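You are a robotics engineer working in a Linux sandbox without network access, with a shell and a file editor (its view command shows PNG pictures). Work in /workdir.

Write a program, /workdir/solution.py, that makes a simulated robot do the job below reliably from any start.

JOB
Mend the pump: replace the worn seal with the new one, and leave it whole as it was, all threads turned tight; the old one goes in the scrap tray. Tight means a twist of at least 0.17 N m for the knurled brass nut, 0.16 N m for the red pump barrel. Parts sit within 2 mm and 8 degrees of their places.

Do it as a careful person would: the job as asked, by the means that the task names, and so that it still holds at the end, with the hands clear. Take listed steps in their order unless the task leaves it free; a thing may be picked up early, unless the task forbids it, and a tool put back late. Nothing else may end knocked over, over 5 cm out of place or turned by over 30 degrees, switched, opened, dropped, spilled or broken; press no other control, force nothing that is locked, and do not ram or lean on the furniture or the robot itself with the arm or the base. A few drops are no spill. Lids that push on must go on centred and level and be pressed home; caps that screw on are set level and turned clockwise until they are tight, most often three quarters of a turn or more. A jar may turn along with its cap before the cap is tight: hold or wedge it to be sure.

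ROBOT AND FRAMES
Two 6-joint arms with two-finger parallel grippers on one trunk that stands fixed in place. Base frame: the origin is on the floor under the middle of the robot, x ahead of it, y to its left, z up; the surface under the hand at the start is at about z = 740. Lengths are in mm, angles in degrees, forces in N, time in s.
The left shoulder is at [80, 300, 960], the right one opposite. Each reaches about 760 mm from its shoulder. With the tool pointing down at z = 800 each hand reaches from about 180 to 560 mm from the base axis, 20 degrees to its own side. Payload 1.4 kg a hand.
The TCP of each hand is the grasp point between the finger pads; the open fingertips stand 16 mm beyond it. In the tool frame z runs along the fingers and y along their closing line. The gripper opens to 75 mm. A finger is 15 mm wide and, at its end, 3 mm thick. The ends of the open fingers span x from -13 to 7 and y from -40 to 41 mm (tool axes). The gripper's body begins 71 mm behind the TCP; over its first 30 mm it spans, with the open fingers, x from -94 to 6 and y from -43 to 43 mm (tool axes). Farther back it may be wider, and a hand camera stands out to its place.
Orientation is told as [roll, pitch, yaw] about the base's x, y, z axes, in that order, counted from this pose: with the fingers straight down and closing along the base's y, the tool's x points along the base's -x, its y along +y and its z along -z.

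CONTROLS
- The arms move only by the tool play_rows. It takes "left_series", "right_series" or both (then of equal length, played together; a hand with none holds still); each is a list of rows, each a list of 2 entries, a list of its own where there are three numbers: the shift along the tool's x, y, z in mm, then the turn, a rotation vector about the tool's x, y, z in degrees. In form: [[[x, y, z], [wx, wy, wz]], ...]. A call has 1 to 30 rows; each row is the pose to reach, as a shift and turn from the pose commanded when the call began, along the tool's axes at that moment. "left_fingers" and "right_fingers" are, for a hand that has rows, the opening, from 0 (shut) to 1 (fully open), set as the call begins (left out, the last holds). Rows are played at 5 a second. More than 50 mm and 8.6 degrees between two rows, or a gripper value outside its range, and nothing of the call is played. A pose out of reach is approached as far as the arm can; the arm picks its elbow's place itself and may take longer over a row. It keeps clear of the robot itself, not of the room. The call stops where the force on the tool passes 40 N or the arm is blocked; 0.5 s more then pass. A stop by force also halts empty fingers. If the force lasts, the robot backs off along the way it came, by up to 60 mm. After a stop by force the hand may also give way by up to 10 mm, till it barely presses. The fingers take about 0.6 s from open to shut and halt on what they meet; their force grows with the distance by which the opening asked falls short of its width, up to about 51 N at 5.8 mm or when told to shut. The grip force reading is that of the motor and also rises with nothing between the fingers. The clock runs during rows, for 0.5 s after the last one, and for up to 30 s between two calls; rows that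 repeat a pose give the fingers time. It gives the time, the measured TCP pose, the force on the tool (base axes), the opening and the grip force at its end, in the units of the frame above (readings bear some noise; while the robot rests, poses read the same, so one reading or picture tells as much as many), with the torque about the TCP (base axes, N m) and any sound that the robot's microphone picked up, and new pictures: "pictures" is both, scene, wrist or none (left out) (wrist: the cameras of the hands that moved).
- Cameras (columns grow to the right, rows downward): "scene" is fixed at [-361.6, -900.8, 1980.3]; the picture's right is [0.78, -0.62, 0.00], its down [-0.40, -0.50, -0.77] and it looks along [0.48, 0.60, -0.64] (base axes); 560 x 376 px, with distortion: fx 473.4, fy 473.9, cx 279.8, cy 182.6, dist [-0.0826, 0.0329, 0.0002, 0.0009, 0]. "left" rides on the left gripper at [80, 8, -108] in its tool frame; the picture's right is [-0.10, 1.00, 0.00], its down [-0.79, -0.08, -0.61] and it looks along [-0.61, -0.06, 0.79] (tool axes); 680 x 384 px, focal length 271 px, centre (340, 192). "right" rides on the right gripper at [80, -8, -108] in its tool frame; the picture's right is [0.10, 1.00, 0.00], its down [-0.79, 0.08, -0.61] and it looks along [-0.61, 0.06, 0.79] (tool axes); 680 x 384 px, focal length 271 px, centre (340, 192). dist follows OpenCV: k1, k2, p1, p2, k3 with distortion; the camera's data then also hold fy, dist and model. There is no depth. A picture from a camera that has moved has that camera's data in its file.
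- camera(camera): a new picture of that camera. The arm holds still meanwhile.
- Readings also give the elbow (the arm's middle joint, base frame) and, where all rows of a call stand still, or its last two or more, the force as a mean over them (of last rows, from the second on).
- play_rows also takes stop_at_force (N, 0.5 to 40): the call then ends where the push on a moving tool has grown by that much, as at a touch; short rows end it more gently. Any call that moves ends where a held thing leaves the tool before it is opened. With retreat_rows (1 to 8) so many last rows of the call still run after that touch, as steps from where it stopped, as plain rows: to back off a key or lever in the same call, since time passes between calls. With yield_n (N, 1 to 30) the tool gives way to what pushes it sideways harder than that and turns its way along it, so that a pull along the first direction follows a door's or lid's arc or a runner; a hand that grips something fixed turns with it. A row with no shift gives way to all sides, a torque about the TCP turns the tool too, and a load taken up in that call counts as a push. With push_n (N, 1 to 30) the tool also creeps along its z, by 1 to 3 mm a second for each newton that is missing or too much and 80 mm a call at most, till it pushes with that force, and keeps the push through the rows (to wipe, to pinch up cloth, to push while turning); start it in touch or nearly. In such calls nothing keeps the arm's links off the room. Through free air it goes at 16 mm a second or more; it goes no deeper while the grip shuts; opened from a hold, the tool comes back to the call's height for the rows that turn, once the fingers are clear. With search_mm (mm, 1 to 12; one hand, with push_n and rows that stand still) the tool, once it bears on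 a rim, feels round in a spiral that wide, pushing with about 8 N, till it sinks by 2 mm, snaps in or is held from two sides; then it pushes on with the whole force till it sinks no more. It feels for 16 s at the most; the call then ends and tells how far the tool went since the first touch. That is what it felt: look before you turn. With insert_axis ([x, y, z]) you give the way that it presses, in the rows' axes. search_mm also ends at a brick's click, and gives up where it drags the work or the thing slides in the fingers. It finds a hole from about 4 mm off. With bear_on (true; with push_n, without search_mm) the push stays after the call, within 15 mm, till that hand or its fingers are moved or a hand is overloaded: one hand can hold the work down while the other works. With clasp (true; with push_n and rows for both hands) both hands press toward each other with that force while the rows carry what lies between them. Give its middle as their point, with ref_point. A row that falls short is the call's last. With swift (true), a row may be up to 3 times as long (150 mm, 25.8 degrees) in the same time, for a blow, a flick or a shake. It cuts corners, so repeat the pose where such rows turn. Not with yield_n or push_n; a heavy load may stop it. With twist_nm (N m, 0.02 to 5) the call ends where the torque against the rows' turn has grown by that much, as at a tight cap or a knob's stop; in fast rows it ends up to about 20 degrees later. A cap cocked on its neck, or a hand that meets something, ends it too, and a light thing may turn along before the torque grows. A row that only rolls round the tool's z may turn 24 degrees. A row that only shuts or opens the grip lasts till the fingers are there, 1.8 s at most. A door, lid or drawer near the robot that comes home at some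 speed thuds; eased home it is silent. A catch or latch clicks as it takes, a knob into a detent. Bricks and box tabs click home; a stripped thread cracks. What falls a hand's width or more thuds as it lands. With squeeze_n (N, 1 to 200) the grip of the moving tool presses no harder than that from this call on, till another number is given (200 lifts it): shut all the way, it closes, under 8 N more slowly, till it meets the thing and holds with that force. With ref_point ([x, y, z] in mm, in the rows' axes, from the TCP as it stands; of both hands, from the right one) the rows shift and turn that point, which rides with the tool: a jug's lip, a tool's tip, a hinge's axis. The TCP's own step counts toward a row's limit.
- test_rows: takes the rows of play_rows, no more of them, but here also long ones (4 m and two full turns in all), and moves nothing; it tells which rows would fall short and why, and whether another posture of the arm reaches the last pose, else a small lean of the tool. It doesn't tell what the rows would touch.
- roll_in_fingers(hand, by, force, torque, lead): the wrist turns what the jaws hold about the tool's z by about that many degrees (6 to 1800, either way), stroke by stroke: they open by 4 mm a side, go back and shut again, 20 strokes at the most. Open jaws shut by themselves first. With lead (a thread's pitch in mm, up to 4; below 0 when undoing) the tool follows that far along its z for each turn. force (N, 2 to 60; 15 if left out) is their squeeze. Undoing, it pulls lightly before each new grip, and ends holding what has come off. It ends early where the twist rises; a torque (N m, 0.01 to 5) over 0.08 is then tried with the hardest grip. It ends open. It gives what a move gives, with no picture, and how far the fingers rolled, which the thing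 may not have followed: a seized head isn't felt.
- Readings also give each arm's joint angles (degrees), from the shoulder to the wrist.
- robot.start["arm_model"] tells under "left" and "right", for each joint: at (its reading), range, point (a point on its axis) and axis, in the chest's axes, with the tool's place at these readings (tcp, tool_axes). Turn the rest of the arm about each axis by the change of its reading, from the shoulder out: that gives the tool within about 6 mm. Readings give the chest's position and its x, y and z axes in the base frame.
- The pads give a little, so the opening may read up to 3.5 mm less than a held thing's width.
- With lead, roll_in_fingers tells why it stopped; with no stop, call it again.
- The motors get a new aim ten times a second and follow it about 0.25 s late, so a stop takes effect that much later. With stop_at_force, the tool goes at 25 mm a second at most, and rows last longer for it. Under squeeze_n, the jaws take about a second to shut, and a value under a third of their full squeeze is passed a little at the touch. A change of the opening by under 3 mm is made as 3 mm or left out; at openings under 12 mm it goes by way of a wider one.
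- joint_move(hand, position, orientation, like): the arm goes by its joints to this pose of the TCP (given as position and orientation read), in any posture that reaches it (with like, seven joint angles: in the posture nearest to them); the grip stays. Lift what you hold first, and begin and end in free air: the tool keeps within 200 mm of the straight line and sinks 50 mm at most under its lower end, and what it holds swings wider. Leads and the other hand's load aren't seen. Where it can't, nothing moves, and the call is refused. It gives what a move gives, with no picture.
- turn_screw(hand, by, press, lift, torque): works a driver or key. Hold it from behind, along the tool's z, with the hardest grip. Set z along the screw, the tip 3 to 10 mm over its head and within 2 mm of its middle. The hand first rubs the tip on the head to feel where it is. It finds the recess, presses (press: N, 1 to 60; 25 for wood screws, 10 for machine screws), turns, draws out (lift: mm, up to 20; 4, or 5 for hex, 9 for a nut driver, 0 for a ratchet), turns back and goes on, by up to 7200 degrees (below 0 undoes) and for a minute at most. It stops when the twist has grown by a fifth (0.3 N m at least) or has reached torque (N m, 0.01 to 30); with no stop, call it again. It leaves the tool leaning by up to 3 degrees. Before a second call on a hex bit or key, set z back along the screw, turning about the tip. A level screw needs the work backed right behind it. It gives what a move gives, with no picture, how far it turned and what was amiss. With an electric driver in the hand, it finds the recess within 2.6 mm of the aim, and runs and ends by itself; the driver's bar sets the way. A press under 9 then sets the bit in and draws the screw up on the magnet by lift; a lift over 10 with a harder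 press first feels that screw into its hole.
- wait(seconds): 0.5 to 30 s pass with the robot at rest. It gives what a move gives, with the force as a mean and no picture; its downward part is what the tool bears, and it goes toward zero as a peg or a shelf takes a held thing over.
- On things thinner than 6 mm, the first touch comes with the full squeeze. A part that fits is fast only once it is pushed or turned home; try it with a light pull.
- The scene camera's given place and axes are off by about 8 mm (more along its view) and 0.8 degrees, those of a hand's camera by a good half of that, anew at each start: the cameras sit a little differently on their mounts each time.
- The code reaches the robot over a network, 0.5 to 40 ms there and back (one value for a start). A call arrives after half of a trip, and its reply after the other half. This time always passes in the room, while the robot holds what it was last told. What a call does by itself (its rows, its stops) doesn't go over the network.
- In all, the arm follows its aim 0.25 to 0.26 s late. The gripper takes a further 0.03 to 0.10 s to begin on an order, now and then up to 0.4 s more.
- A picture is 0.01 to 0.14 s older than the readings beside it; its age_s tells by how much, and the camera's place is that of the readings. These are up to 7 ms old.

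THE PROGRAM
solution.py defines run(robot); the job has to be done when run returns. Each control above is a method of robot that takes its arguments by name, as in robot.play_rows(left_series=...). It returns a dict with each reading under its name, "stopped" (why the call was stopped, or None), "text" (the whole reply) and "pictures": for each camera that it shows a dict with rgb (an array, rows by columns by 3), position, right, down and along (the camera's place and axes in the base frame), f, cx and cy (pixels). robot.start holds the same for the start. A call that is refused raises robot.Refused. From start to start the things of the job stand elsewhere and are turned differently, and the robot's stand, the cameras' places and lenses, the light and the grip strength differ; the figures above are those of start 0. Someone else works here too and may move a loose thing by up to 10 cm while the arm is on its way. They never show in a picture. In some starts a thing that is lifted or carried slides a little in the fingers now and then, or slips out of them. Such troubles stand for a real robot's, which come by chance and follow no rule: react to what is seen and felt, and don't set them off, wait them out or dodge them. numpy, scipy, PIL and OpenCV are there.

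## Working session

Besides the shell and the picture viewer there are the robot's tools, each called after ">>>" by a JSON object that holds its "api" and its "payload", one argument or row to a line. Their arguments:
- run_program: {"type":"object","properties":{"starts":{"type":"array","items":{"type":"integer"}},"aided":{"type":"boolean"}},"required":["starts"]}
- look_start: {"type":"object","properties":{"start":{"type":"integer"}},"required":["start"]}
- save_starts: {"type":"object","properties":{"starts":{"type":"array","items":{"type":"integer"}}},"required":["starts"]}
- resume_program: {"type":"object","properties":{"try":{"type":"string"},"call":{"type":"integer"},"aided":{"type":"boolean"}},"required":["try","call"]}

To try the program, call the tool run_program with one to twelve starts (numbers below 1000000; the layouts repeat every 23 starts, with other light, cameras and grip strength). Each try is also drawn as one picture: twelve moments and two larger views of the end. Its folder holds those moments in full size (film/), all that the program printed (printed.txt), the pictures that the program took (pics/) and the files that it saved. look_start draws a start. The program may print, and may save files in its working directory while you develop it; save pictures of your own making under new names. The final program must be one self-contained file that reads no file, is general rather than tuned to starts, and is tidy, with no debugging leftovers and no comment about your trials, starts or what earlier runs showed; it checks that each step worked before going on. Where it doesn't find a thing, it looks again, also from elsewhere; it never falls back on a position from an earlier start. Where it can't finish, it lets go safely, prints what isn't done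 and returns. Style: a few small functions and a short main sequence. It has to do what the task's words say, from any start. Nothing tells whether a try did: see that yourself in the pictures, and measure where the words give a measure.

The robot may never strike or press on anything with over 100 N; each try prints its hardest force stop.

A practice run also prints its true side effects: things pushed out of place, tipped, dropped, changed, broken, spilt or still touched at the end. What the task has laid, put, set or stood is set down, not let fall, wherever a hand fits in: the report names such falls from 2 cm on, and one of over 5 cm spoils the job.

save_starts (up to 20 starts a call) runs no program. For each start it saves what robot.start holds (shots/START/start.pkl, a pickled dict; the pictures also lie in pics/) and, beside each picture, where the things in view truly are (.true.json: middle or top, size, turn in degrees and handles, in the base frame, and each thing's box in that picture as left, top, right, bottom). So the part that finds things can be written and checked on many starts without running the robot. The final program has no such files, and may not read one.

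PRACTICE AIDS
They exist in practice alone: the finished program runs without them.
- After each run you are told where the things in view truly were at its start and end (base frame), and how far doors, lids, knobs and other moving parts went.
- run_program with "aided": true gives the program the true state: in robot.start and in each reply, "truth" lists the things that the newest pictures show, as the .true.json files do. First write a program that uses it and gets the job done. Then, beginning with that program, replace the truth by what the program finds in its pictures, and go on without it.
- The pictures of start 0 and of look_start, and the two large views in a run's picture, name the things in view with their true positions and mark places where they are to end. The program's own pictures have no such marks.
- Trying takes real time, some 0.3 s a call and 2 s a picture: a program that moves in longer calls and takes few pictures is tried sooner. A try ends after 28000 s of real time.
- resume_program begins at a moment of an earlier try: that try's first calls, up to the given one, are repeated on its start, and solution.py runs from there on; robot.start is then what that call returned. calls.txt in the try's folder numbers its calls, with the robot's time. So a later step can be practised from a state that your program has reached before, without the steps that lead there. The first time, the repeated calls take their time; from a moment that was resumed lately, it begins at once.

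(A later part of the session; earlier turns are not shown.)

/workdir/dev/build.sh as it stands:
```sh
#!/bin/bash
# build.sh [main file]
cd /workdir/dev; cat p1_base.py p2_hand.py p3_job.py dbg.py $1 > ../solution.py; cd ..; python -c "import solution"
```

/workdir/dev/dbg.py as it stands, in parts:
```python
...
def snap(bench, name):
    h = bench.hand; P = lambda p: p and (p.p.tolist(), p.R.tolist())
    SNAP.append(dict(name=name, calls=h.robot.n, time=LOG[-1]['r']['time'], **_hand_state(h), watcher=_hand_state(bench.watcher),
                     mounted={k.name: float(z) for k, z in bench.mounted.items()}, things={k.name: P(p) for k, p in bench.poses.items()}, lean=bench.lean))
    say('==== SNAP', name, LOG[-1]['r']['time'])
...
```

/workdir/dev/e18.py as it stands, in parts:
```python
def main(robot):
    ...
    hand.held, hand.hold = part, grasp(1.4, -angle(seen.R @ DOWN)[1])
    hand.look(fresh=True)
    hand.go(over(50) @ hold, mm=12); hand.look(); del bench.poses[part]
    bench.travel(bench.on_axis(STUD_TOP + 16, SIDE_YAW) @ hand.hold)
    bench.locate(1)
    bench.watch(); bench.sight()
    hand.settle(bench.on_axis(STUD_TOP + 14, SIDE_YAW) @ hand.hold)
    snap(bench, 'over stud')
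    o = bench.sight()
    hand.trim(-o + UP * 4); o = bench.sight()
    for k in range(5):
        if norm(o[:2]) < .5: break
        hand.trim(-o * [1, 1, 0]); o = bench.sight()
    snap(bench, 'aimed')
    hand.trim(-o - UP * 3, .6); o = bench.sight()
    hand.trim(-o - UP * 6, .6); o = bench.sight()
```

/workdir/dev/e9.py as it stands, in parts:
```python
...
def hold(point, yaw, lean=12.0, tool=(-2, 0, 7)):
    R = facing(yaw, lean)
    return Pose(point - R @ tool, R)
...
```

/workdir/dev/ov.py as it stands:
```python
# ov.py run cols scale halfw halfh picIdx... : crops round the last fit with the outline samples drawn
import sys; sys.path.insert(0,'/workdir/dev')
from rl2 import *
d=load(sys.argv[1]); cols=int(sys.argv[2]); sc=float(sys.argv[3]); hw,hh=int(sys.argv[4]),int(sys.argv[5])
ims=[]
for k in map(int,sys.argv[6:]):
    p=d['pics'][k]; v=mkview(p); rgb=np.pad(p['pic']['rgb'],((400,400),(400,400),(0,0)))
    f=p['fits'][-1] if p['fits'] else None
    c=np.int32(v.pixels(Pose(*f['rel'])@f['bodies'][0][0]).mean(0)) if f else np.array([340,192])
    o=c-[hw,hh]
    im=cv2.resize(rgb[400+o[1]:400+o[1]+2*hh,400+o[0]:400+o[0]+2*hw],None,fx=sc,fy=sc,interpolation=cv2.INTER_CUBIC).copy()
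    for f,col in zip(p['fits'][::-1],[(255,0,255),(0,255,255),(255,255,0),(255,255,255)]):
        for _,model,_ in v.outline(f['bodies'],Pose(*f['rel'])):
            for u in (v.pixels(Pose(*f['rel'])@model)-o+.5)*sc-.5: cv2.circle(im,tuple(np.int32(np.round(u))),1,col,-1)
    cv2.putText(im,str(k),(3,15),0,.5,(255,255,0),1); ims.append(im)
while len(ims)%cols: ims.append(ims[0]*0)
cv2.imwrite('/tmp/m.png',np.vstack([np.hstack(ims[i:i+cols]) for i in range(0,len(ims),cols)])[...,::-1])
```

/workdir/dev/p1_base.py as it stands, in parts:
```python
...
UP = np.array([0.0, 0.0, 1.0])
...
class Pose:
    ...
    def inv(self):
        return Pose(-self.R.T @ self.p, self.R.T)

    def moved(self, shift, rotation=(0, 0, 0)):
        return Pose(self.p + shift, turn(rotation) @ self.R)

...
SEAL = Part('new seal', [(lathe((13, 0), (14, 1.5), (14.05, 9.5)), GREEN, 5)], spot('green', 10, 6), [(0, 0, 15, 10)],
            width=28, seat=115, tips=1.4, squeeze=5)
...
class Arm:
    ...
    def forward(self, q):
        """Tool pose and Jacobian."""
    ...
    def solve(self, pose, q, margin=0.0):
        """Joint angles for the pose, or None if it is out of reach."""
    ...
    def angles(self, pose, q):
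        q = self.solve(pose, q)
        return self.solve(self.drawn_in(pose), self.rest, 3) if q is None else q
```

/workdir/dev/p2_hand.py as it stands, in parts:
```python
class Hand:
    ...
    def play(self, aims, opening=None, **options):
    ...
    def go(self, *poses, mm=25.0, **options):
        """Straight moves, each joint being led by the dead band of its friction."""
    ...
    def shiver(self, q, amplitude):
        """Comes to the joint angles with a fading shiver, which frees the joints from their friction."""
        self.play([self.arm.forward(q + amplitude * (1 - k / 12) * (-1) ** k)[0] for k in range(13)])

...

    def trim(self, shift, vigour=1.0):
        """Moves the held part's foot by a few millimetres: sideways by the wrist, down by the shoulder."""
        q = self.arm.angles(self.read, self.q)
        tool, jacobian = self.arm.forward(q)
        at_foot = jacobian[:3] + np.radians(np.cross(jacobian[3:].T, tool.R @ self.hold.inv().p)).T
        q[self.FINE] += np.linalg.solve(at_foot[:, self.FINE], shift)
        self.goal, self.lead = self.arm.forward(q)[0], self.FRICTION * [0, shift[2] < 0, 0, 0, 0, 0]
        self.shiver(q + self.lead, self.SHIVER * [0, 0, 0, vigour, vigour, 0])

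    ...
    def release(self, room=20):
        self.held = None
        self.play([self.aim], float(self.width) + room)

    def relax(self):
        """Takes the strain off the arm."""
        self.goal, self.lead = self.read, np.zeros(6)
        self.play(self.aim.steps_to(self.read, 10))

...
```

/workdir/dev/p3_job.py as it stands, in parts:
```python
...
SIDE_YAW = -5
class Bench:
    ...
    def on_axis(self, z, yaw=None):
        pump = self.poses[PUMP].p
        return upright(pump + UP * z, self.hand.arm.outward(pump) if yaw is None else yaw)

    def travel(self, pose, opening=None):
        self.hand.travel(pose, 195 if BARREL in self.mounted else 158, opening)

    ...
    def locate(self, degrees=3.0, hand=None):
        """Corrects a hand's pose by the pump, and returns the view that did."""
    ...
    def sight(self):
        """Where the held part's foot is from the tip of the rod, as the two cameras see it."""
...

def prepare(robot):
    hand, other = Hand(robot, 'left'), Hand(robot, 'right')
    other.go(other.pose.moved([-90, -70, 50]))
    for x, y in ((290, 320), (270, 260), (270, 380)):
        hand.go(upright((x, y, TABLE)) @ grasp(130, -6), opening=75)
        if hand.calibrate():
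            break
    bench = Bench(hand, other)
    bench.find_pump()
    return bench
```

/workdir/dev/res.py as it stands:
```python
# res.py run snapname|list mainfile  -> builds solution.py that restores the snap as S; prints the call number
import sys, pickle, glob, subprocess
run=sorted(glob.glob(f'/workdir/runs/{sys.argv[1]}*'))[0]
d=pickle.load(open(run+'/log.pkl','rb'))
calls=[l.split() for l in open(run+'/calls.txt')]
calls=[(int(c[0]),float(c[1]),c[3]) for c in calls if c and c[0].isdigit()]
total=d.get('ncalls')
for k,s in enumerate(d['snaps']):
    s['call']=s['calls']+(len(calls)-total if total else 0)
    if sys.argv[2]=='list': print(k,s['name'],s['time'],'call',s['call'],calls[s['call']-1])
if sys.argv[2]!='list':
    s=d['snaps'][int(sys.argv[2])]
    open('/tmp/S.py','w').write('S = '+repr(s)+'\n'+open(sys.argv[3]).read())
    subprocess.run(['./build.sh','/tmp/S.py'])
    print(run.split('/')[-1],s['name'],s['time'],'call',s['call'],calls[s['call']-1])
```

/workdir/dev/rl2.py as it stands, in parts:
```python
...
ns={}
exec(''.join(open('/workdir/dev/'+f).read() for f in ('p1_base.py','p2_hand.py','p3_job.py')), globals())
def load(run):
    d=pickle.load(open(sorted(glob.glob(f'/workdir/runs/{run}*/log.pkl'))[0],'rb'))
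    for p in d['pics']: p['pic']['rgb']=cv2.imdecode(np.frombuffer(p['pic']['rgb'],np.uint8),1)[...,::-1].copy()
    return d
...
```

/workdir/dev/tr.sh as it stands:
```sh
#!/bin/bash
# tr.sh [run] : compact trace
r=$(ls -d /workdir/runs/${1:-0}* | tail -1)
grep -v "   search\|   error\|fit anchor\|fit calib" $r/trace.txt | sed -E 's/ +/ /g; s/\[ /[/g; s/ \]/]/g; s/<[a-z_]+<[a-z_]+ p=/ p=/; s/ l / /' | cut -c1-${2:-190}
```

```bash
cd /workdir/dev; ./tr.sh 024 200 | tail -n +16
```

```text
==== SNAP at seal 538.1
 539.3 p=[535.1 10.7 760.2] o=[-0.1 -22.2 -16.] miss=[-1.2 -0.1 -5.3] F=[-6.1, 5.0, 2.6] Tz=-0.07 w=25.4 g=1.4
 540.0 p=[535.1 10.7 760.2] o=[-0.1 -22.2 -16.] miss=[-1.2 -0.1 -5.3] F=[-6.0, 4.0, 3.0] Tz=-0.08 w=25.4 g=0.9
 fit look 0.9 d [-2.3 -0.05 -0.01] [0. 0.94 0.]
 pic 4 hold [4.36 -0.05 16.44] [-0. -23.1 -0.] part [537.16 10.07 3.34] truth ([538.0, 9.0, 745.0], -38.0, 0)
 541.6 go p=[533.4 12.5 804.2] o=[0.2 -21.2 -16.2] miss=[0.5 -1.9 6.7] F=[4.5, -2.2, -2.7] Tz=-0.04 w=25.4 g=1.2 part=[535.2 12. 47.3]
 fit look 0.95 d [2.8 -0.23 -1.99] [0. -1.87 0.]
 pic 5 hold [2.56 -0.28 19.37] [-0. -21.23 -0.] part [537.75 11.04 45.21] truth ([536.0, 11.0, 787.0], -38.0, 1)
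 543.3 go p=[519.1 22.5 905.8] o=[0.2 -21.3 -16.2] miss=[-0.5 -2.5 11.1] F=[-3.4, 2.8, -3.1] Tz=-0.01 w=25.4 g=1.5 part=[523.5 21. 146.8]
 545.5 go p=[473.6 107.5 911.] o=[0.2 -20.8 -5.] miss=[0.5 -0.6 5.] F=[6.2, -4.9, 1.3] Tz=-0.05 w=25.4 g=1.5 part=[478.1 106.9 152.]
 fit look 0.9 d [0.48 0.04 -0.12] [-0. -2.27 -0.]
 pic 6 locate hold [2.56 -0.28 19.37] [-0. -21.23 -0.] part [478.08 106.86 151.97] truth ([474.0, 102.0, 896.0], -27.0, 2)
 549.1 r go<watch p=[515.8 -69.6 954.7] o=[0.3 -30.2 55.1] miss=[7. -1.1 -4.3] F=[-12.5, -5.4, -4.1] Tz=-0.09 w=0.0 g=44.7
 pic 7 locate<watch
 pic 8 locate<watch
 fit look 0.9 d [0.74 0.01 -0.32] [0. -2.3 0.]
 pic 9 locate<sight hold [2.56 -0.28 19.37] [-0. -21.23 -0.] part [475.98 102.83 152.1] truth ([474.0, 102.0, 896.0], -27.0, 2)
 pic 10 sight
 fit sight 0.82 d [0.06 0.13 0.17] [0.63 -1.73 -0.]
 SIGHT [-2.65 -3.17 11.32] tilt [0.95 -0.96] hold [2.46 -0.15 19.23] truth ([474.0, 102.0, 896.0], -27.0, 2)
 552.7 shiver<settle p=[474.6 107. 913.6] o=[-0.7 -19.8 -4.7] miss=[0.1 -0. 0.3] F=[-2.2, 0.4, -1.2] Tz=0.03 w=25.4 g=1.0 part=[478.8 106.2 154.7]
==== SNAP over stud 552.7
 fit look 0.8 d [0.41 -0.01 -0.27] [-0. -0.89 -0.]
 pic 11 locate<sight hold [2.46 -0.15 19.23] [-0.79 -19.56 0.13] part [478.79 106.22 154.7] truth ([477.0, 106.0, 899.0], -26.0, 2)
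 pic 12 sight
 fit sight 0.77 d [-0.13 0.04 0.13] [0.04 -0.29 -0.]
 SIGHT [0.24 0.85 14.11] tilt [0.15 -0.6] hold [2.54 -0.13 19.06] truth ([477.0, 106.0, 899.0], -26.0, 2)
 556.0 shiver<trim p=[474.7 106.3 902.8] o=[-0.6 -18.8 -4.7] miss=[0.3 0.5 1.] F=[0.0, 0.2, 0.4] Tz=-0.01 w=25.4 g=0.9 part=[478.3 105.7 143.9]
 fit look 0.88 d [0.7 -0.03 -0.54] [0. -0.29 -0.]
 pic 13 locate<sight hold [2.54 -0.13 19.06] [-0.86 -19.27 0.14] part [478.35 105.67 143.93] truth ([477.0, 105.0, 888.0], -26.0, 3)
 pic 14 sight
 fit sight 0.8 d [-0.06 0.08 0.03] [0.49 0.43 -0.]
 SIGHT [0.06 0.08 3.02] tilt [0.88 0.92] hold [2.6 -0.05 19.02] truth ([477.0, 105.0, 888.0], -26.0, 3)
==== SNAP aimed 556.0
 561.4 shiver<trim p=[476.7 106.8 898.4] o=[-0.4 -18.5 -4.7] miss=[-1.4 -0.2 -1.5] F=[5.5, -2.5, 2.2] Tz=-0.02 w=28.1 g=5.5 part=[480.2 106.4 139.5]
 fit look 0.76 d [0.29 -0.02 1.] [-0. 0.37 -0.]
 pic 15 locate<sight hold [2.6 -0.05 19.02] [-1.3 -19.74 0.21] part [480.23 106.37 139.5] truth ([478.0, 105.0, 885.0], -25.0, 4)
 pic 16 sight
 fit sight 0.82 d [-0.04 -0.09 1.28] [-0.5 0.71 -0.]
 SIGHT [1.28 -0.1 -0.3] tilt [0.63 1.82] hold [2.22 -0.15 17.79] truth ([478.0, 105.0, 885.0], -25.0, 4)
 565.2 shiver<trim p=[476.4 106.6 897.9] o=[-0.3 -18.3 -4.8] miss=[-1. 0.1 -5.3] F=[0.1, -1.2, 2.1] Tz=0.07 w=28.1 g=5.5 part=[479.9 106. 140.3]
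 fit look 0.8 d [-0.24 0.04 0.22] [-0. -0.01 -0.]
 pic 17 locate<sight hold [2.22 -0.15 17.79] [-0.75 -20.41 0.13] part [479.88 106.05 140.29] truth ([478.0, 105.0, 885.0], -25.0, 5)
 pic 18 sight
 fit sight 0.8 d [-0.07 0.04 0.] [0.27 0.29 -0.]
 SIGHT [1.17 -0.06 -0.28] tilt [0.95 2.28] hold [2.29 -0.11 17.76] truth ([478.0, 105.0, 885.0], -25.0, 5)
```

```bash
cd /workdir/dev; python ov.py 024 4 4 42 42 9 10 13 14 15 16 17 18; grep -n "556.0" -A12 ../runs/024*/trace.txt | grep '!' ; python - <<'E'
from rl2 import *
d=load('024')
for e in d['log']:
    if e['r']['time']>556: print(e['r']['text'][:900].replace('\n',' | '),'\n')
E
```

```text
time: 561.4 | left_position: [477.1, 106.1, 895.5] | left_orientation: [0.3, -17.4, -7.4] | left_force: [5.5, -2.5, 2.2] | left_torque: [0.08, 0.04, -0.02] | left_width: 28.1 | left_gripper_force: 5.5 | left_joint angles: [25.3, 37.7, 0.0, 73.0, 52.8, 95.5, 17.2] | left_elbow: [224.0, 221.9, 1169.0] | right_position: [515.8, -69.6, 954.8] | right_orientation: [0.3, -30.2, 55.1] | right_force: [-8.4, -3.1, -2.7] | right_torque: [-0.02, -0.08, -0.06] | right_width: 0.0 | right_gripper_force: 44.3 | right_joint angles: [24.1, 39.4, 0.0, 59.2, 55.0, 74.7, -27.5] | right_elbow: [231.1, -222.9, 1164.0] | left joints allow a turn about the tool's z of: [140.0, -100.0] | chest position: [-0.1, 0.1, 960.2] | chest axes: [[1.0, 0.0, 0.0001], [0.0, 1.0, 0.0], [-0.0001, 0.0, 1.0]] 

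time: 565.2 | left_position: [477.0, 106.1, 895.1] | left_orientation: [0.3, -17.2, -7.5] | left_force: [0.1, -1.2, 2.1] | left_torque: [0.03, -0.04, 0.07] | left_width: 28.1 | left_gripper_force: 5.5 | left_joint angles: [25.3, 37.9, 0.0, 72.7, 53.1, 95.5, 17.1] | left_elbow: [224.9, 221.8, 1168.0] | right_position: [515.8, -69.6, 954.9] | right_orientation: [0.3, -30.2, 55.1] | right_force: [-7.0, -3.1, -3.4] | right_torque: [-0.02, -0.06, -0.05] | right_width: 0.0 | right_gripper_force: 44.7 | right_joint angles: [24.1, 39.4, 0.0, 59.2, 55.0, 74.7, -27.5] | right_elbow: [231.1, -222.9, 1164.0] | left joints allow a turn about the tool's z of: [140.0, -100.0] | chest position: [-0.0, 0.1, 960.2] | chest axes: [[1.0, 0.0, 0.0], [0.0, 1.0, 0.0], [0.0, 0.0, 1.0]] 
```

View /tmp/m.png

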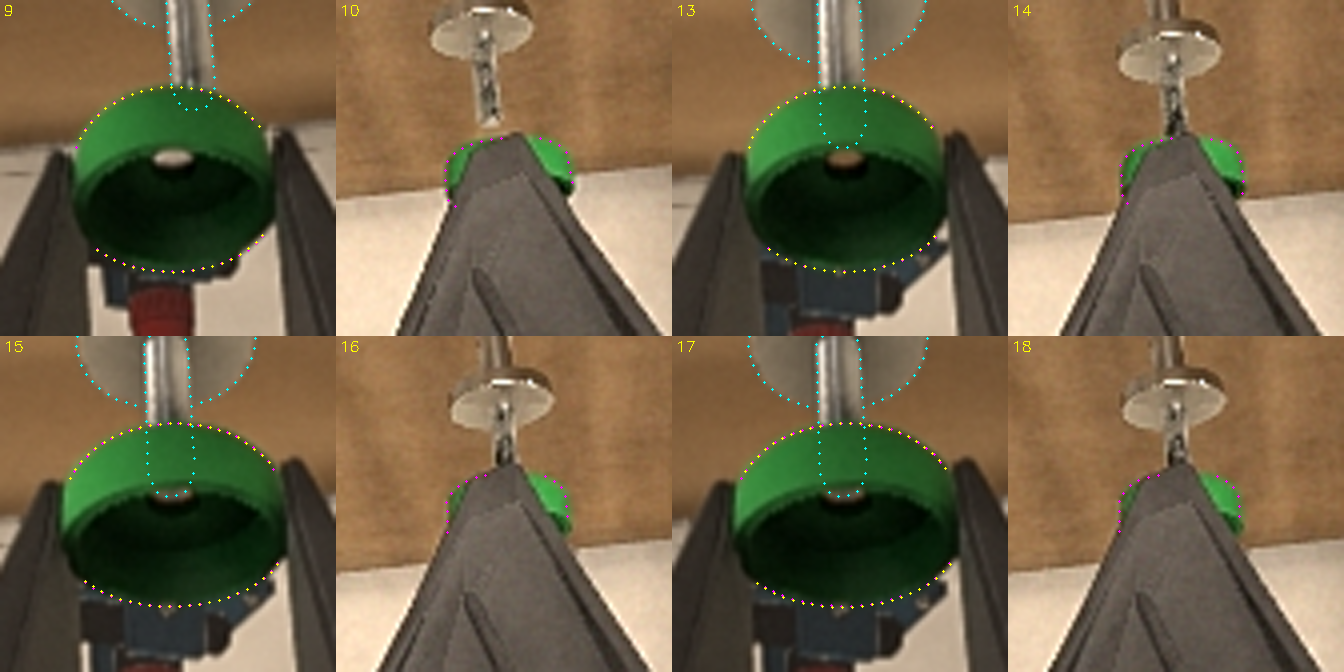

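```bash
cd /workdir/dev; python - <<'E'
s=open('p2_hand.py').read()
a=s.index("    def trim(self"); b=s.index("    def travel(self")
s=s[:a]+'''    def leverage(self):
        """The joint angles, and how the held part's foot moves with each."""
        q = self.arm.angles(self.read, self.q)
        tool, jacobian = self.arm.forward(q)
        return q, jacobian[:3] + np.radians(np.cross(jacobian[3:].T, tool.R @ self.hold.inv().p)).T

    def trim(self, shift):
        """Moves the held part's foot by a few millimetres: sideways by the wrist, up or down by the shoulder."""
        q, leverage = self.leverage()
        q[self.FINE] += np.linalg.solve(leverage[:, self.FINE], shift)
        self.goal, self.lead = self.arm.forward(q)[0], self.FRICTION * [0, -np.sign(shift[2]), 0, 0, 0, 0]
        self.shiver(q + self.lead, self.SHIVER * [0, 0, 0, 1, 1, 0])

    def sink(self, depth):
        """Lowers the held part by the shoulder alone, so that no other joint jerks."""
        q, leverage = self.leverage()
        q[1] -= depth / leverage[2, 1]
        aim = self.arm.angles(self.aim, self.q)
        self.goal, self.lead = self.arm.forward(q)[0], self.FRICTION * [0, np.sign(depth), 0, 0, 0, 0]
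        self.play([self.arm.forward(np.r_[aim[0], q1, aim[2:]])[0] for q1 in np.linspace(aim[1], q[1] + self.lead[1], 7)[1:]])

'''+s[b:]
open('p2_hand.py','w').write(s)
s=open('p3_job.py').read()
a=s.index("def prepare(robot):")
s=s[:a]+'''def aim_at_rod(bench):
    """Brings the held part just above the tip of the rod, so that the shoulder's arc leads onto it."""
    for _ in range(8):
        offset, arc = bench.sight(), bench.hand.leverage()[1][:, 1]
        height = offset[2] if 1.5 < offset[2] < 4.5 else 3
        shift = arc * height / arc[2] - offset
        if norm(shift) < .35:
            break
        bench.hand.trim(shift * [1, 1, height != offset[2]])
    return height


'''+s[a:]
open('p3_job.py','w').write(s)
s=open('e18.py').read()
a=s.index("    o = bench.sight()\n    hand.trim(-o + UP * 4)")
s=s[:a]+'''    for k in range(3):
        h = aim_at_rod(bench)
        hand.sink(h + 4)
        if bench.sight()[2] < -2: break
        hand.sink(-6)
    else: return
    hand.go(bench.on_axis(125, SIDE_YAW) @ hand.hold, mm=3); bench.sight()
    hand.go(bench.on_axis(110, SIDE_YAW) @ hand.hold, mm=3); bench.sight()
    hand.relax(); hand.release(14); hand.go(bench.on_axis(150, SIDE_YAW) @ hand.hold, mm=8); bench.mounted[SEAL] = 115; bench.locate(1); bench.locate(1, w)
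    snap(bench, 'seal on')
'''
open('e18.py','w').write(s)
E
python res.py 014 8 e18.py
```

```text
014_start1 stripped 525.3 call 252 (252, 525.3, 'play_rows')
```

>>> {"api": "resume_program", "payload": {
  "try": "014_start1",
  "call": 252,
  "aided": true
}}

```text
start 1: the program ran to its end; ended at 648 s after 102 calls; force stops 0; side effects: pp seal is still touched; picture: runs/025_start1/film.png
truly, at the start (base frame, mm): new seal middle [538.0, 7.0, 745.0], turned -40.0 degrees; red pump barrel middle [477.0, 105.0, 854.0], turned -90.0 degrees; scrap top [358.0, -49.0, 744.0], turned 162.0 degrees; brush wheel middle [437.0, -290.0, 756.0], turned -75.0 degrees; front orange clip middle [432.0, -433.0, 776.0], turned to 80.0 degrees (shut 0.0, open 80.0); brush wheel middle [517.0, -300.0, 756.0], turned -84.0 degrees; paddle wheel middle [512.0, -235.0, 756.0], turned -100.0 degrees; black handle middle [470.0, -180.0, 751.0], turned -86.0 degrees; blue cleaner tub middle [461.0, -425.0, 764.0], turned -90.0 degrees; back orange clip middle [512.0, -433.0, 776.0], turned to 80.0 degrees (shut 0.0, open 80.0); yellow sponge middle [437.0, -550.0, 767.0], turned -76.0 degrees; scrap tray middle [358.0, -49.0, 751.0], turned 162.0 degrees; leaflet middle [726.0, -425.0, 873.0], turned -90.0 degrees; clear cleaner lid middle [517.0, -615.0, 758.0], turned -87.0 degrees; leaflet middle [739.0, 32.0, 873.0], turned -96.0 degrees
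truly, at the end (base frame, mm): new seal middle [477.0, 105.0, 885.0], turned -27.0 degrees; white spreader middle [319.0, 190.0, 748.0], turned -92.0 degrees; knurled brass nut middle [300.0, 111.0, 744.0], turned -125.0 degrees; red pump barrel middle [393.0, 369.0, 804.0], turned 62.0 degrees; black handle middle [470.0, -180.0, 751.0], turned -86.0 degrees; scrap tray middle [358.0, -49.0, 751.0], turned 162.0 degrees; paddle wheel middle [512.0, -235.0, 756.0], turned -100.0 degrees; leaflet middle [739.0, 32.0, 873.0], turned -96.0 degrees; brush wheel middle [517.0, -300.0, 756.0], turned -84.0 degrees; brush wheel middle [437.0, -290.0, 756.0], turned -75.0 degrees; blue cleaner tub middle [461.0, -425.0, 764.0], turned -90.0 degrees; leaflet middle [726.0, -425.0, 873.0], turned -90.0 degrees
truly, parts that move: front orange clip turns from 0 (shut) to 80 (open) degrees: 80 at the start, 80 to 80 on the way, 80 at the end; back orange clip turns from 0 (shut) to 80 (open) degrees: 80 at the start, 80 to 80 on the way, 80 at the end
real 131 cpu 5 pics 59 last over stud
```

```bash
cd /workdir/dev; ./tr.sh 025 200 | tail -n +16 | grep -v "fit look\|pic [0-9]* sight\|pic.*locate<sight\|fit sight"
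```

```text
==== SNAP at seal 538.1
 539.3 p=[536.3 10.3 759.9] o=[-0.2 -22.5 -16.] miss=[-2.3 0.1 -5.4] F=[4.9, -2.3, 3.8] Tz=-0.02 w=25.4 g=1.2
 540.0 p=[536.3 10.3 759.9] o=[-0.2 -22.5 -16.] miss=[-2.3 0.1 -5.4] F=[4.6, -2.8, 4.4] Tz=-0.02 w=25.4 g=1.4
 pic 4 hold [4.74 -0.02 16.29] [-0. -23.47 -0.] part [538.04 9.76 3.05] truth ([539.0, 9.0, 745.0], -39.0, 0)
 541.6 go p=[532.8 12.9 803.5] o=[0.3 -21.2 -16.2] miss=[1.2 -2.5 7.] F=[-1.3, 0.6, -3.0] Tz=-0.04 w=25.4 g=0.9 part=[534.2 12.6 46.6]
 pic 5 hold [2.55 -0.28 19.63] [-0. -20.81 -0.] part [537.27 11.45 44.28] truth ([535.0, 11.0, 786.0], -39.0, 1)
 543.3 go p=[519.2 22.7 905.1] o=[0.3 -20.9 -16.2] miss=[-0.5 -2.8 12.] F=[1.5, -0.3, -2.7] Tz=-0.01 w=25.4 g=1.4 part=[523.6 21.3 145.9]
 545.5 go p=[473.9 107.7 911.7] o=[0. -20.4 -4.9] miss=[0.3 -0.8 4.6] F=[9.4, -6.8, 0.7] Tz=-0.02 w=25.4 g=1.4 part=[478.3 107. 152.4]
 pic 6 locate hold [2.55 -0.28 19.63] [-0. -20.81 -0.] part [478.35 107.01 152.41] truth ([474.0, 102.0, 897.0], -28.0, 2)
 549.2 r go<watch p=[513.8 -69.9 954.2] o=[0.5 -30.2 55.1] miss=[9. -0.8 -3.8] F=[-8.8, -4.0, -3.3] Tz=-0.06 w=0.0 g=44.6
 pic 7 locate<watch
 pic 8 locate<watch
 SIGHT [-2.84 -3.07 11.73] tilt [0.31 -0.39] hold [2.78 -0.22 18.99] truth ([474.0, 102.0, 897.0], -28.0, 2)
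 552.7 shiver<settle p=[475.1 106.7 911.5] o=[-0.1 -19.6 -5.2] miss=[-0. 0. 2.3] F=[3.0, -1.7, 0.8] Tz=0.01 w=25.4 g=1.5 part=[478.8 106.1 152.7]
 555.9 shiver<settle p=[474.2 107. 912.2] o=[-0.3 -19.2 -4.9] miss=[0.9 -0.3 1.6] F=[3.1, -0.4, 0.8] Tz=0.01 w=25.4 g=0.7 part=[477.8 106.4 153.4]
 559.0 shiver<settle p=[474.7 107.4 912.8] o=[-0.2 -19.5 -5.] miss=[0.4 -0.7 1.] F=[0.0, -0.6, -0.3] Tz=-0.03 w=25.4 g=1.0 part=[478.4 106.8 154.]
==== SNAP over stud 559.0
 SIGHT [0.59 2.66 13.59] tilt [0.08 -0.27] hold [2.77 -0.21 19.] truth ([477.0, 108.0, 898.0], -27.0, 2)
 562.4 shiver p=[476.3 107.1 902.4] o=[-0.6 -18.7 -4.7] miss=[-0.6 -0.4 0.5] F=[0.6, -0.9, 1.5] Tz=-0.02 w=25.4 g=0.9 part=[479.7 106.4 143.5]
 SIGHT [0.9 0.02 2.68] tilt [0.19 0.69] hold [2.86 -0.16 18.82] truth ([478.0, 105.0, 888.0], -28.0, 3)
 565.7 shiver p=[476.1 106.8 901.9] o=[-0.8 -18.8 -4.8] miss=[-0.2 -0.2 0.5] F=[-0.9, 0.8, -1.2] Tz=0.06 w=25.4 g=0.9 part=[479.4 106.1 143.2]
 SIGHT [0.74 -0.16 1.95] tilt [0.15 0.72] hold [2.84 -0.18 18.88] truth ([477.0, 105.0, 887.0], -28.0, 3)
 569.1 shiver p=[476.6 106.4 901.6] o=[-0.9 -18.7 -4.6] miss=[-0.8 0.3 0.1] F=[2.6, -1.3, 0.4] Tz=0.01 w=25.4 g=1.0 part=[479.9 105.6 142.9]
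 SIGHT [0.97 -1.02 1.79] tilt [0.19 0.4] hold [2.73 -0.12 19.] truth ([478.0, 104.0, 887.0], -28.0, 3)
 572.4 shiver p=[475.7 106.5 901.3] o=[-0.6 -18.6 -4.7] miss=[-0.1 0.1 0.3] F=[0.5, 0.9, 1.3] Tz=0.02 w=25.4 g=1.4 part=[479.2 105.9 142.5]
 SIGHT [0.16 0.11 1.66] tilt [0.58 0.52] hold [2.88 -0.11 18.74] truth ([477.0, 105.0, 887.0], -28.0, 3)
 574.3 sink p=[475. 106.7 898.4] o=[-0.5 -18.3 -4.9] miss=[-0. 0.5 -2.7] F=[-4.0, 2.0, 0.8] Tz=0.02 w=25.4 g=0.7 part=[478.1 106.2 139.7]
 SIGHT [0.08 0.2 -0.1] tilt [0.96 0.54] hold [2.33 -0.06 17.94] truth ([477.0, 105.0, 885.0], -28.0, 2)
 576.3 sink p=[476.1 107.6 899.5] o=[-0.5 -18.4 -4.8] miss=[0.2 -1.1 5.2] F=[-4.2, 1.5, -4.0] Tz=0.05 w=25.4 g=1.0 part=[479.5 107. 141.7]
 SIGHT [0.03 0.21 -0.06] tilt [1.31 0.64] hold [2.38 -0.05 18.] truth ([477.0, 105.0, 885.0], -28.0, 2)
 580.0 shiver p=[474.1 105.4 899.] o=[-0.6 -18.2 -5.] miss=[1.7 1.1 2.8] F=[7.0, -3.3, -1.8] Tz=-0.09 w=28.1 g=5.4 part=[477.5 104.8 141.1]
 SIGHT [0.22 -0.08 -0.11] tilt [0.59 -0.75] hold [1.78 -0.1 18.3] truth ([477.0, 105.0, 885.0], -27.0, 2)
 583.9 shiver p=[475. 106.6 898.6] o=[-0.7 -18.2 -4.7] miss=[0.2 -0. 3.3] F=[8.7, -3.2, 0.7] Tz=-0.07 w=28.1 g=5.6 part=[479. 105.9 140.7]
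 SIGHT [0.22 -0.1 -0.08] tilt [0.28 -0.8] hold [1.75 -0.14 18.33] truth ([477.0, 105.0, 885.0], -27.0, 2)
 587.8 shiver p=[475.6 108.2 898.7] o=[-0.7 -18.3 -4.5] miss=[-0.4 -1.6 3.3] F=[0.9, -0.3, -0.8] Tz=0.13 w=28.1 g=6.2 part=[479.6 107.5 140.7]
 SIGHT [0.12 -0.17 -0.13] tilt [-0.11 -0.48] hold [1.86 -0.21 18.25] truth ([477.0, 105.0, 885.0], -27.0, 2)
 591.3 shiver p=[475.1 107. 898.9] o=[-0.7 -18.5 -4.7] miss=[0.2 -0.3 3.] F=[2.6, -2.3, 0.2] Tz=0.09 w=28.1 g=5.5 part=[479. 106.3 141.]
 SIGHT [0.17 -0.21 -0.13] tilt [-0.25 -0.57] hold [1.81 -0.24 18.35] truth ([477.0, 105.0, 885.0], -27.0, 2)
 595.2 shiver p=[474.7 106.2 898.8] o=[-0.8 -18.5 -4.7] miss=[0.4 0.5 3.1] F=[6.6, -2.0, 0.1] Tz=-0.02 w=28.1 g=5.8 part=[478.8 105.4 140.9]
 SIGHT [0.2 -0.24 -0.12] tilt [-0.42 -0.74] hold [1.84 -0.27 18.26] truth ([477.0, 105.0, 885.0], -27.0, 2)
 598.5 shiver p=[475.1 107. 898.7] o=[-0.9 -18.5 -4.6] miss=[0.1 -0.3 3.2] F=[-0.3, 0.4, 0.5] Tz=-0.03 w=28.1 g=5.9 part=[479.1 106.2 140.8]
 SIGHT [0.19 -0.06 -0.05] tilt [0.33 -0.88] hold [1.86 -0.1 18.19] truth ([477.0, 105.0, 885.0], -27.0, 2)
 601.9 shiver p=[475. 106.6 899.2] o=[-0.8 -18.5 -4.7] miss=[0.2 0.1 2.6] F=[7.9, -4.2, 0.4] Tz=0.05 w=28.1 g=5.2 part=[479. 105.9 141.3]
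 SIGHT [0.16 -0.1 -0.02] tilt [0.16 -0.88] hold [1.85 -0.13 18.21] truth ([477.0, 105.0, 885.0], -27.0, 2)
 605.2 shiver p=[475. 107.1 898.5] o=[-0.8 -18.7 -4.7] miss=[0.1 -0.4 3.3] F=[0.8, -1.1, -1.7] Tz=0.11 w=28.1 g=6.4 part=[479.1 106.3 140.7]
 607.5 sink p=[474.7 106.7 897.5] o=[-0.7 -18.4 -4.8] miss=[-0.7 0.9 -5.9] F=[3.7, -2.1, 4.3] Tz=0.02 w=28.1 g=5.5 part=[478.7 106. 139.7]
 SIGHT [0.28 -0.16 -0.18] tilt [-0.04 -0.65] hold [1.81 -0.2 18.31] truth ([477.0, 105.0, 885.0], -27.0, 2)
 609.4 sink p=[475.4 107.2 899.6] o=[-0.9 -18.5 -4.6] miss=[0.4 -0.8 5.2] F=[-1.5, 1.2, -0.7] Tz=-0.07 w=28.1 g=6.1 part=[479.5 106.4 141.6]
 SIGHT [0.2 -0.18 -0.09] tilt [-0.33 -0.86] hold [1.83 -0.24 18.21] truth ([477.0, 105.0, 885.0], -27.0, 2)
 613.4 shiver p=[474.6 105.8 899.1] o=[-0.8 -18.5 -4.8] miss=[0.6 1. 2.8] F=[11.0, -4.7, 0.1] Tz=-0.03 w=28.1 g=5.9 part=[478.6 104.9 141.2]
 SIGHT [0.24 -0.19 -0.09] tilt [-0.26 -0.89] hold [1.75 -0.21 18.35] truth ([477.0, 105.0, 885.0], -27.0, 2)
 616.8 shiver p=[475.4 107.8 898.8] o=[-0.9 -18.6 -4.6] miss=[-0.4 -1. 3.2] F=[3.5, -1.1, 1.0] Tz=0.09 w=28.1 g=5.9 part=[479.5 107. 140.8]
 SIGHT [0.19 -0.14 -0.07] tilt [-0.2 -0.83] hold [1.87 -0.19 18.18] truth ([477.0, 105.0, 885.0], -27.0, 2)
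 620.8 shiver p=[475. 106.7 898.8] o=[-1. -18.6 -4.6] miss=[0.2 0. 3.1] F=[6.8, -4.4, 0.1] Tz=0.03 w=28.1 g=5.5 part=[478.9 105.9 140.9]
 SIGHT [0.26 -0.11 -0.08] tilt [-0.08 -0.94] hold [1.79 -0.13 18.31] truth ([477.0, 105.0, 885.0], -27.0, 2)
 624.7 shiver p=[474.5 106.3 898.6] o=[-1.1 -18.6 -4.5] miss=[0.5 0.4 3.3] F=[-0.4, -0.3, -1.0] Tz=-0.05 w=28.1 g=5.9 part=[478.6 105.5 140.7]
 SIGHT [0.15 -0.09 -0.03] tilt [-0.09 -0.69] hold [1.85 -0.13 18.25] truth ([477.0, 105.0, 885.0], -27.0, 2)
 628.6 shiver p=[475.2 107.5 899.] o=[-1.1 -18.7 -4.4] miss=[-0.1 -0.8 2.9] F=[1.7, -0.8, 1.2] Tz=-0.01 w=28.1 g=5.9 part=[479.3 106.8 141.1]
 SIGHT [0.24 -0.18 -0.07] tilt [-0.46 -0.93] hold [1.85 -0.21 18.22] truth ([477.0, 105.0, 885.0], -27.0, 2)
 634.5 shiver p=[474.3 105.5 898.9] o=[-1.2 -18.8 -4.7] miss=[0.8 1.4 2.9] F=[9.0, -4.0, 0.1] Tz=-0.01 w=28.1 g=5.7 part=[478.4 104.5 141.]
 SIGHT [0.23 -0.19 -0.07] tilt [-0.64 -0.94] hold [1.85 -0.21 18.26] truth ([477.0, 105.0, 885.0], -27.0, 2)
 638.4 shiver p=[475.4 108. 899.] o=[-1.2 -18.9 -4.3] miss=[-0.3 -1.1 2.9] F=[5.7, -3.3, 0.2] Tz=0.09 w=28.1 g=6.1 part=[479.5 107.1 141.1]
 SIGHT [0.19 -0.15 0.01] tilt [-0.46 -0.99] hold [1.87 -0.17 18.2] truth ([477.0, 105.0, 885.0], -27.0, 1)
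 641.8 shiver p=[474.5 106. 898.7] o=[-1.3 -18.9 -4.6] miss=[0.6 0.9 3.1] F=[8.8, -4.1, -0.9] Tz=0.05 w=28.1 g=5.7 part=[478.5 105.1 140.9]
 644.9 sink p=[474.6 106. 897.8] o=[-1.1 -18.7 -4.6] miss=[-1.1 0.5 -6.] F=[3.6, -2.3, 5.1] Tz=0.01 w=28.1 g=6.0 part=[478.6 105.1 140.]
 SIGHT [0.34 -0.15 -0.11] tilt [-0.21 -1.02] hold [1.79 -0.16 18.29] truth ([477.0, 105.0, 885.0], -27.0, 2)
 647.6 sink p=[474.6 106.1 899.4] o=[-1.2 -18.7 -4.6] miss=[1.2 0.4 5.4] F=[-0.2, 0.2, -1.4] Tz=0.02 w=28.1 g=6.0 part=[478.7 105.2 141.5]
```

```bash
cd /workdir/dev; ./tr.sh 014 190 | grep -A7 "SNAP draw_off \(spreader\|worn\)" | grep -v "fit \|pic "; python ov.py 025 4 4 42 42 19 20 21 22 25 26 57 58; python res.py 025 list
```

```text
==== SNAP draw_off spreader 489.5
 491.2 go p=[476.5 108. 926.3] o=[0.1 -15.1 -24.7] miss=[-1. -0.4 -0.7] F=[-2.7, 1.4, -2.2] Tz=-0.04 w=19.5 g=28.5 part=[479.8 106.5 160.7]
 492.0 go p=[476.6 108. 926.4] o=[0.1 -15.2 -24.7] miss=[-1.1 -0.4 -0.8] F=[-1.7, 0.8, -2.0] Tz=0.0 w=19.5 g=28.3 part=[480. 106.5 160.8]
 495.7 go p=[316.7 192. 789.9] o=[0.1 -15.3 -22.7] miss=[-0.1 -0.6 0.7] F=[-1.3, -1.1, 3.8] Tz=0.02 w=19.5 g=27.7 part=[320.2 190.6 24.3]
 497.9 go p=[316.4 192.6 766.2] o=[0.1 -15.2 -22.6] miss=[0.2 -1.2 -6.6] F=[-1.7, 0.2, 10.0] Tz=0.02 w=19.5 g=27.9 part=[319.9 191.2 0.6]
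 498.8 relax p=[316.6 192.7 766.6] o=[0.1 -15.2 -22.6] miss=[-0.2 -0.1 -0.4] F=[-0.8, -0.9, 3.0] Tz=0.04 w=19.5 g=28.6 part=[320.1 191.3 1.]
 499.8 release p=[316.6 192.7 766.6] o=[0.1 -15.2 -22.6] miss=[-0.2 -0.1 -0.4] F=[-0.4, -1.2, 1.2] Tz=0.01 w=31.6 g=0.1
 501.5 go p=[316.7 192. 834.6] o=[0.1 -14.7 -22.9] miss=[-0.1 -0.6 1.] F=[0.1, 0.8, -3.8] Tz=0.01 w=31.6 g=0.0
--
==== SNAP draw_off worn seal 509.7
 511.4 go p=[475.7 107.5 910.8] o=[0.6 -14.5 -25.2] miss=[-0.3 0.1 5.8] F=[1.3, 1.1, -3.0] Tz=0.0 w=27.3 g=27.5 part=[479. 106.2 154.2]
 512.2 go p=[475.7 107.5 910.7] o=[0.6 -14.5 -25.2] miss=[-0.3 0.1 5.9] F=[1.8, 1.1, -1.7] Tz=0.07 w=27.3 g=27.5 part=[479. 106.2 154.1]
 515.5 go p=[358.3 -52.8 842.8] o=[-0. -15.2 -49.9] miss=[-0.2 0.3 -2.2] F=[-0.1, -0.8, 3.7] Tz=0.09 w=27.3 g=26.3 part=[360.7 -55.6 86.3]
 516.8 go p=[358.1 -51.5 911.] o=[-0.1 -14.6 -49.9] miss=[-0. -1. 4.1] F=[-4.0, 3.6, -3.7] Tz=-0.01 w=27.3 g=26.2 part=[360.8 -55. 153.9]
 519.5 go p=[361.8 -43.3 787.9] o=[0.1 -15.2 -49.7] miss=[-1.3 -0.2 -1.9] F=[0.1, -0.8, 2.6] Tz=0.14 w=27.3 g=25.8 part=[364.7 -46.9 30.8]
0 at seal 538.1 call 264 (264, 538.1, 'play_rows')
1 over stud 559.0 call 280 (280, 559.0, 'play_rows')
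```

View /tmp/m.png

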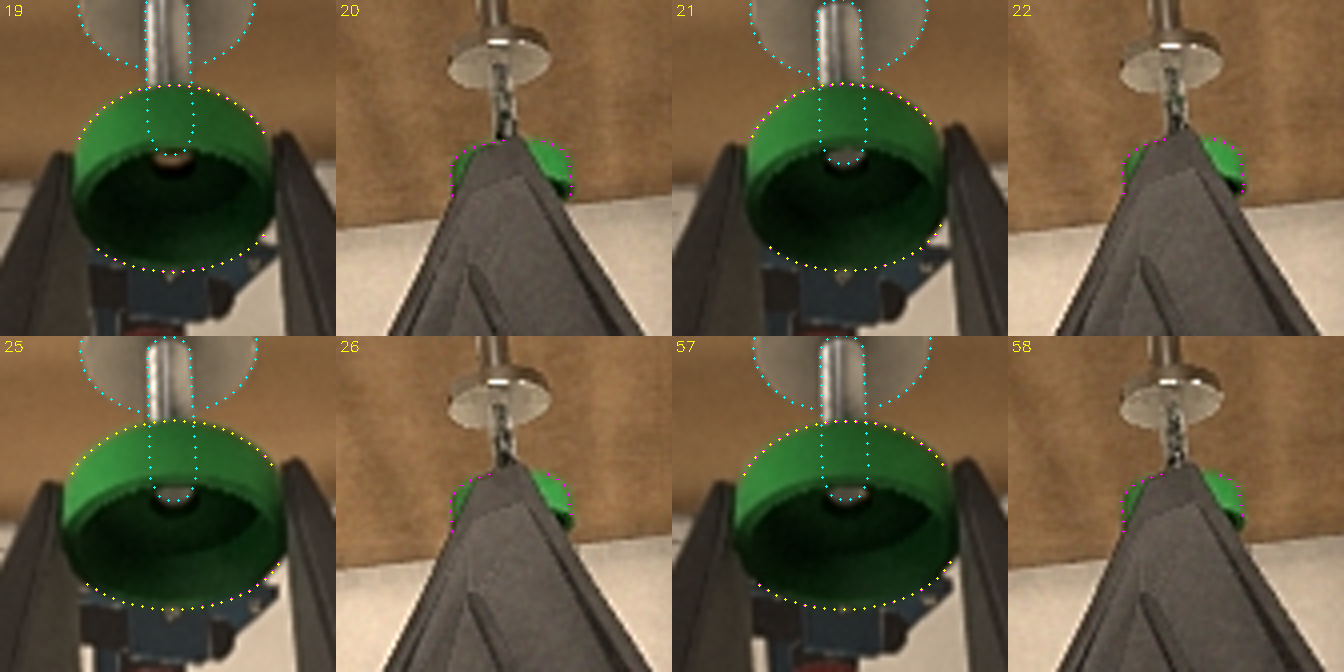

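```bash
cd /workdir/dev; python - <<'E'
s=open('e18.py').read()
a=s.index("    for k in range(3):\n        h = aim_at_rod")
s=s[:a]+'''    h = aim_at_rod(bench)
    hand.sink(h + 3); o = bench.sight()
    snap(bench, 'landed')
    hand.trim(np.zeros(3)); o = bench.sight()
    hand.play([hand.aim], 0, squeeze_n=12); o = bench.sight()
    out = bench.on_axis(0).R[:, 0]; start = hand.pose
    for d in (4, 8, 12, 16, 20, 25, 30):
        if o[2] < -20: break
        hand.go(start.moved(-UP * d - out * .6 * d), mm=2); o = bench.sight()
    snap(bench, 'pushed')
'''
open('e19.py','w').write(s)
E
python res.py 014 8 e19.py
```

```text
014_start1 stripped 525.3 call 252 (252, 525.3, 'play_rows')
```

>>> {"api": "resume_program", "payload": {
  "try": "014_start1",
  "call": 252,
  "aided": true
}}

```text
start 1: the program ran to its end; ended at 608 s after 83 calls; force stops 0; side effects: pp seal is still touched; picture: runs/026_start1/film.png
truly, at the start (base frame, mm): new seal middle [538.0, 7.0, 745.0], turned -40.0 degrees; red pump barrel middle [477.0, 105.0, 854.0], turned -90.0 degrees; scrap top [358.0, -49.0, 744.0], turned 162.0 degrees; brush wheel middle [437.0, -290.0, 756.0], turned -75.0 degrees; front orange clip middle [432.0, -433.0, 776.0], turned to 80.0 degrees (shut 0.0, open 80.0); brush wheel middle [517.0, -300.0, 756.0], turned -84.0 degrees; paddle wheel middle [512.0, -235.0, 756.0], turned -100.0 degrees; black handle middle [470.0, -180.0, 751.0], turned -86.0 degrees; blue cleaner tub middle [461.0, -425.0, 764.0], turned -90.0 degrees; back orange clip middle [512.0, -433.0, 776.0], turned to 80.0 degrees (shut 0.0, open 80.0); yellow sponge middle [437.0, -550.0, 767.0], turned -76.0 degrees; scrap tray middle [358.0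, -49.0, 751.0], turned 162.0 degrees; leaflet middle [726.0, -425.0, 873.0], turned -90.0 degrees; clear cleaner lid middle [517.0, -615.0, 758.0], turned -87.0 degrees; leaflet middle [739.0, 32.0, 873.0], turned -96.0 degrees
truly, at the end (base frame, mm): new seal middle [476.0, 105.0, 869.0], turned -20.0 degrees; white spreader middle [319.0, 190.0, 748.0], turned -92.0 degrees; knurled brass nut middle [300.0, 111.0, 744.0], turned -125.0 degrees; red pump barrel middle [393.0, 369.0, 804.0], turned 62.0 degrees; black handle middle [470.0, -180.0, 751.0], turned -86.0 degrees; scrap tray middle [358.0, -49.0, 751.0], turned 162.0 degrees; paddle wheel middle [512.0, -235.0, 756.0], turned -100.0 degrees; leaflet middle [739.0, 32.0, 873.0], turned -96.0 degrees; brush wheel middle [517.0, -300.0, 756.0], turned -84.0 degrees; brush wheel middle [437.0, -290.0, 756.0], turned -75.0 degrees; blue cleaner tub middle [461.0, -425.0, 764.0], turned -90.0 degrees; leaflet middle [726.0, -425.0, 873.0], turned -90.0 degrees
truly, parts that move: front orange clip turns from 0 (shut) to 80 (open) degrees: 80 at the start, 80 to 80 on the way, 80 at the end; back orange clip turns from 0 (shut) to 80 (open) degrees: 80 at the start, 80 to 80 on the way, 80 at the end
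real 84 cpu 3 pics 47 last pushed
```

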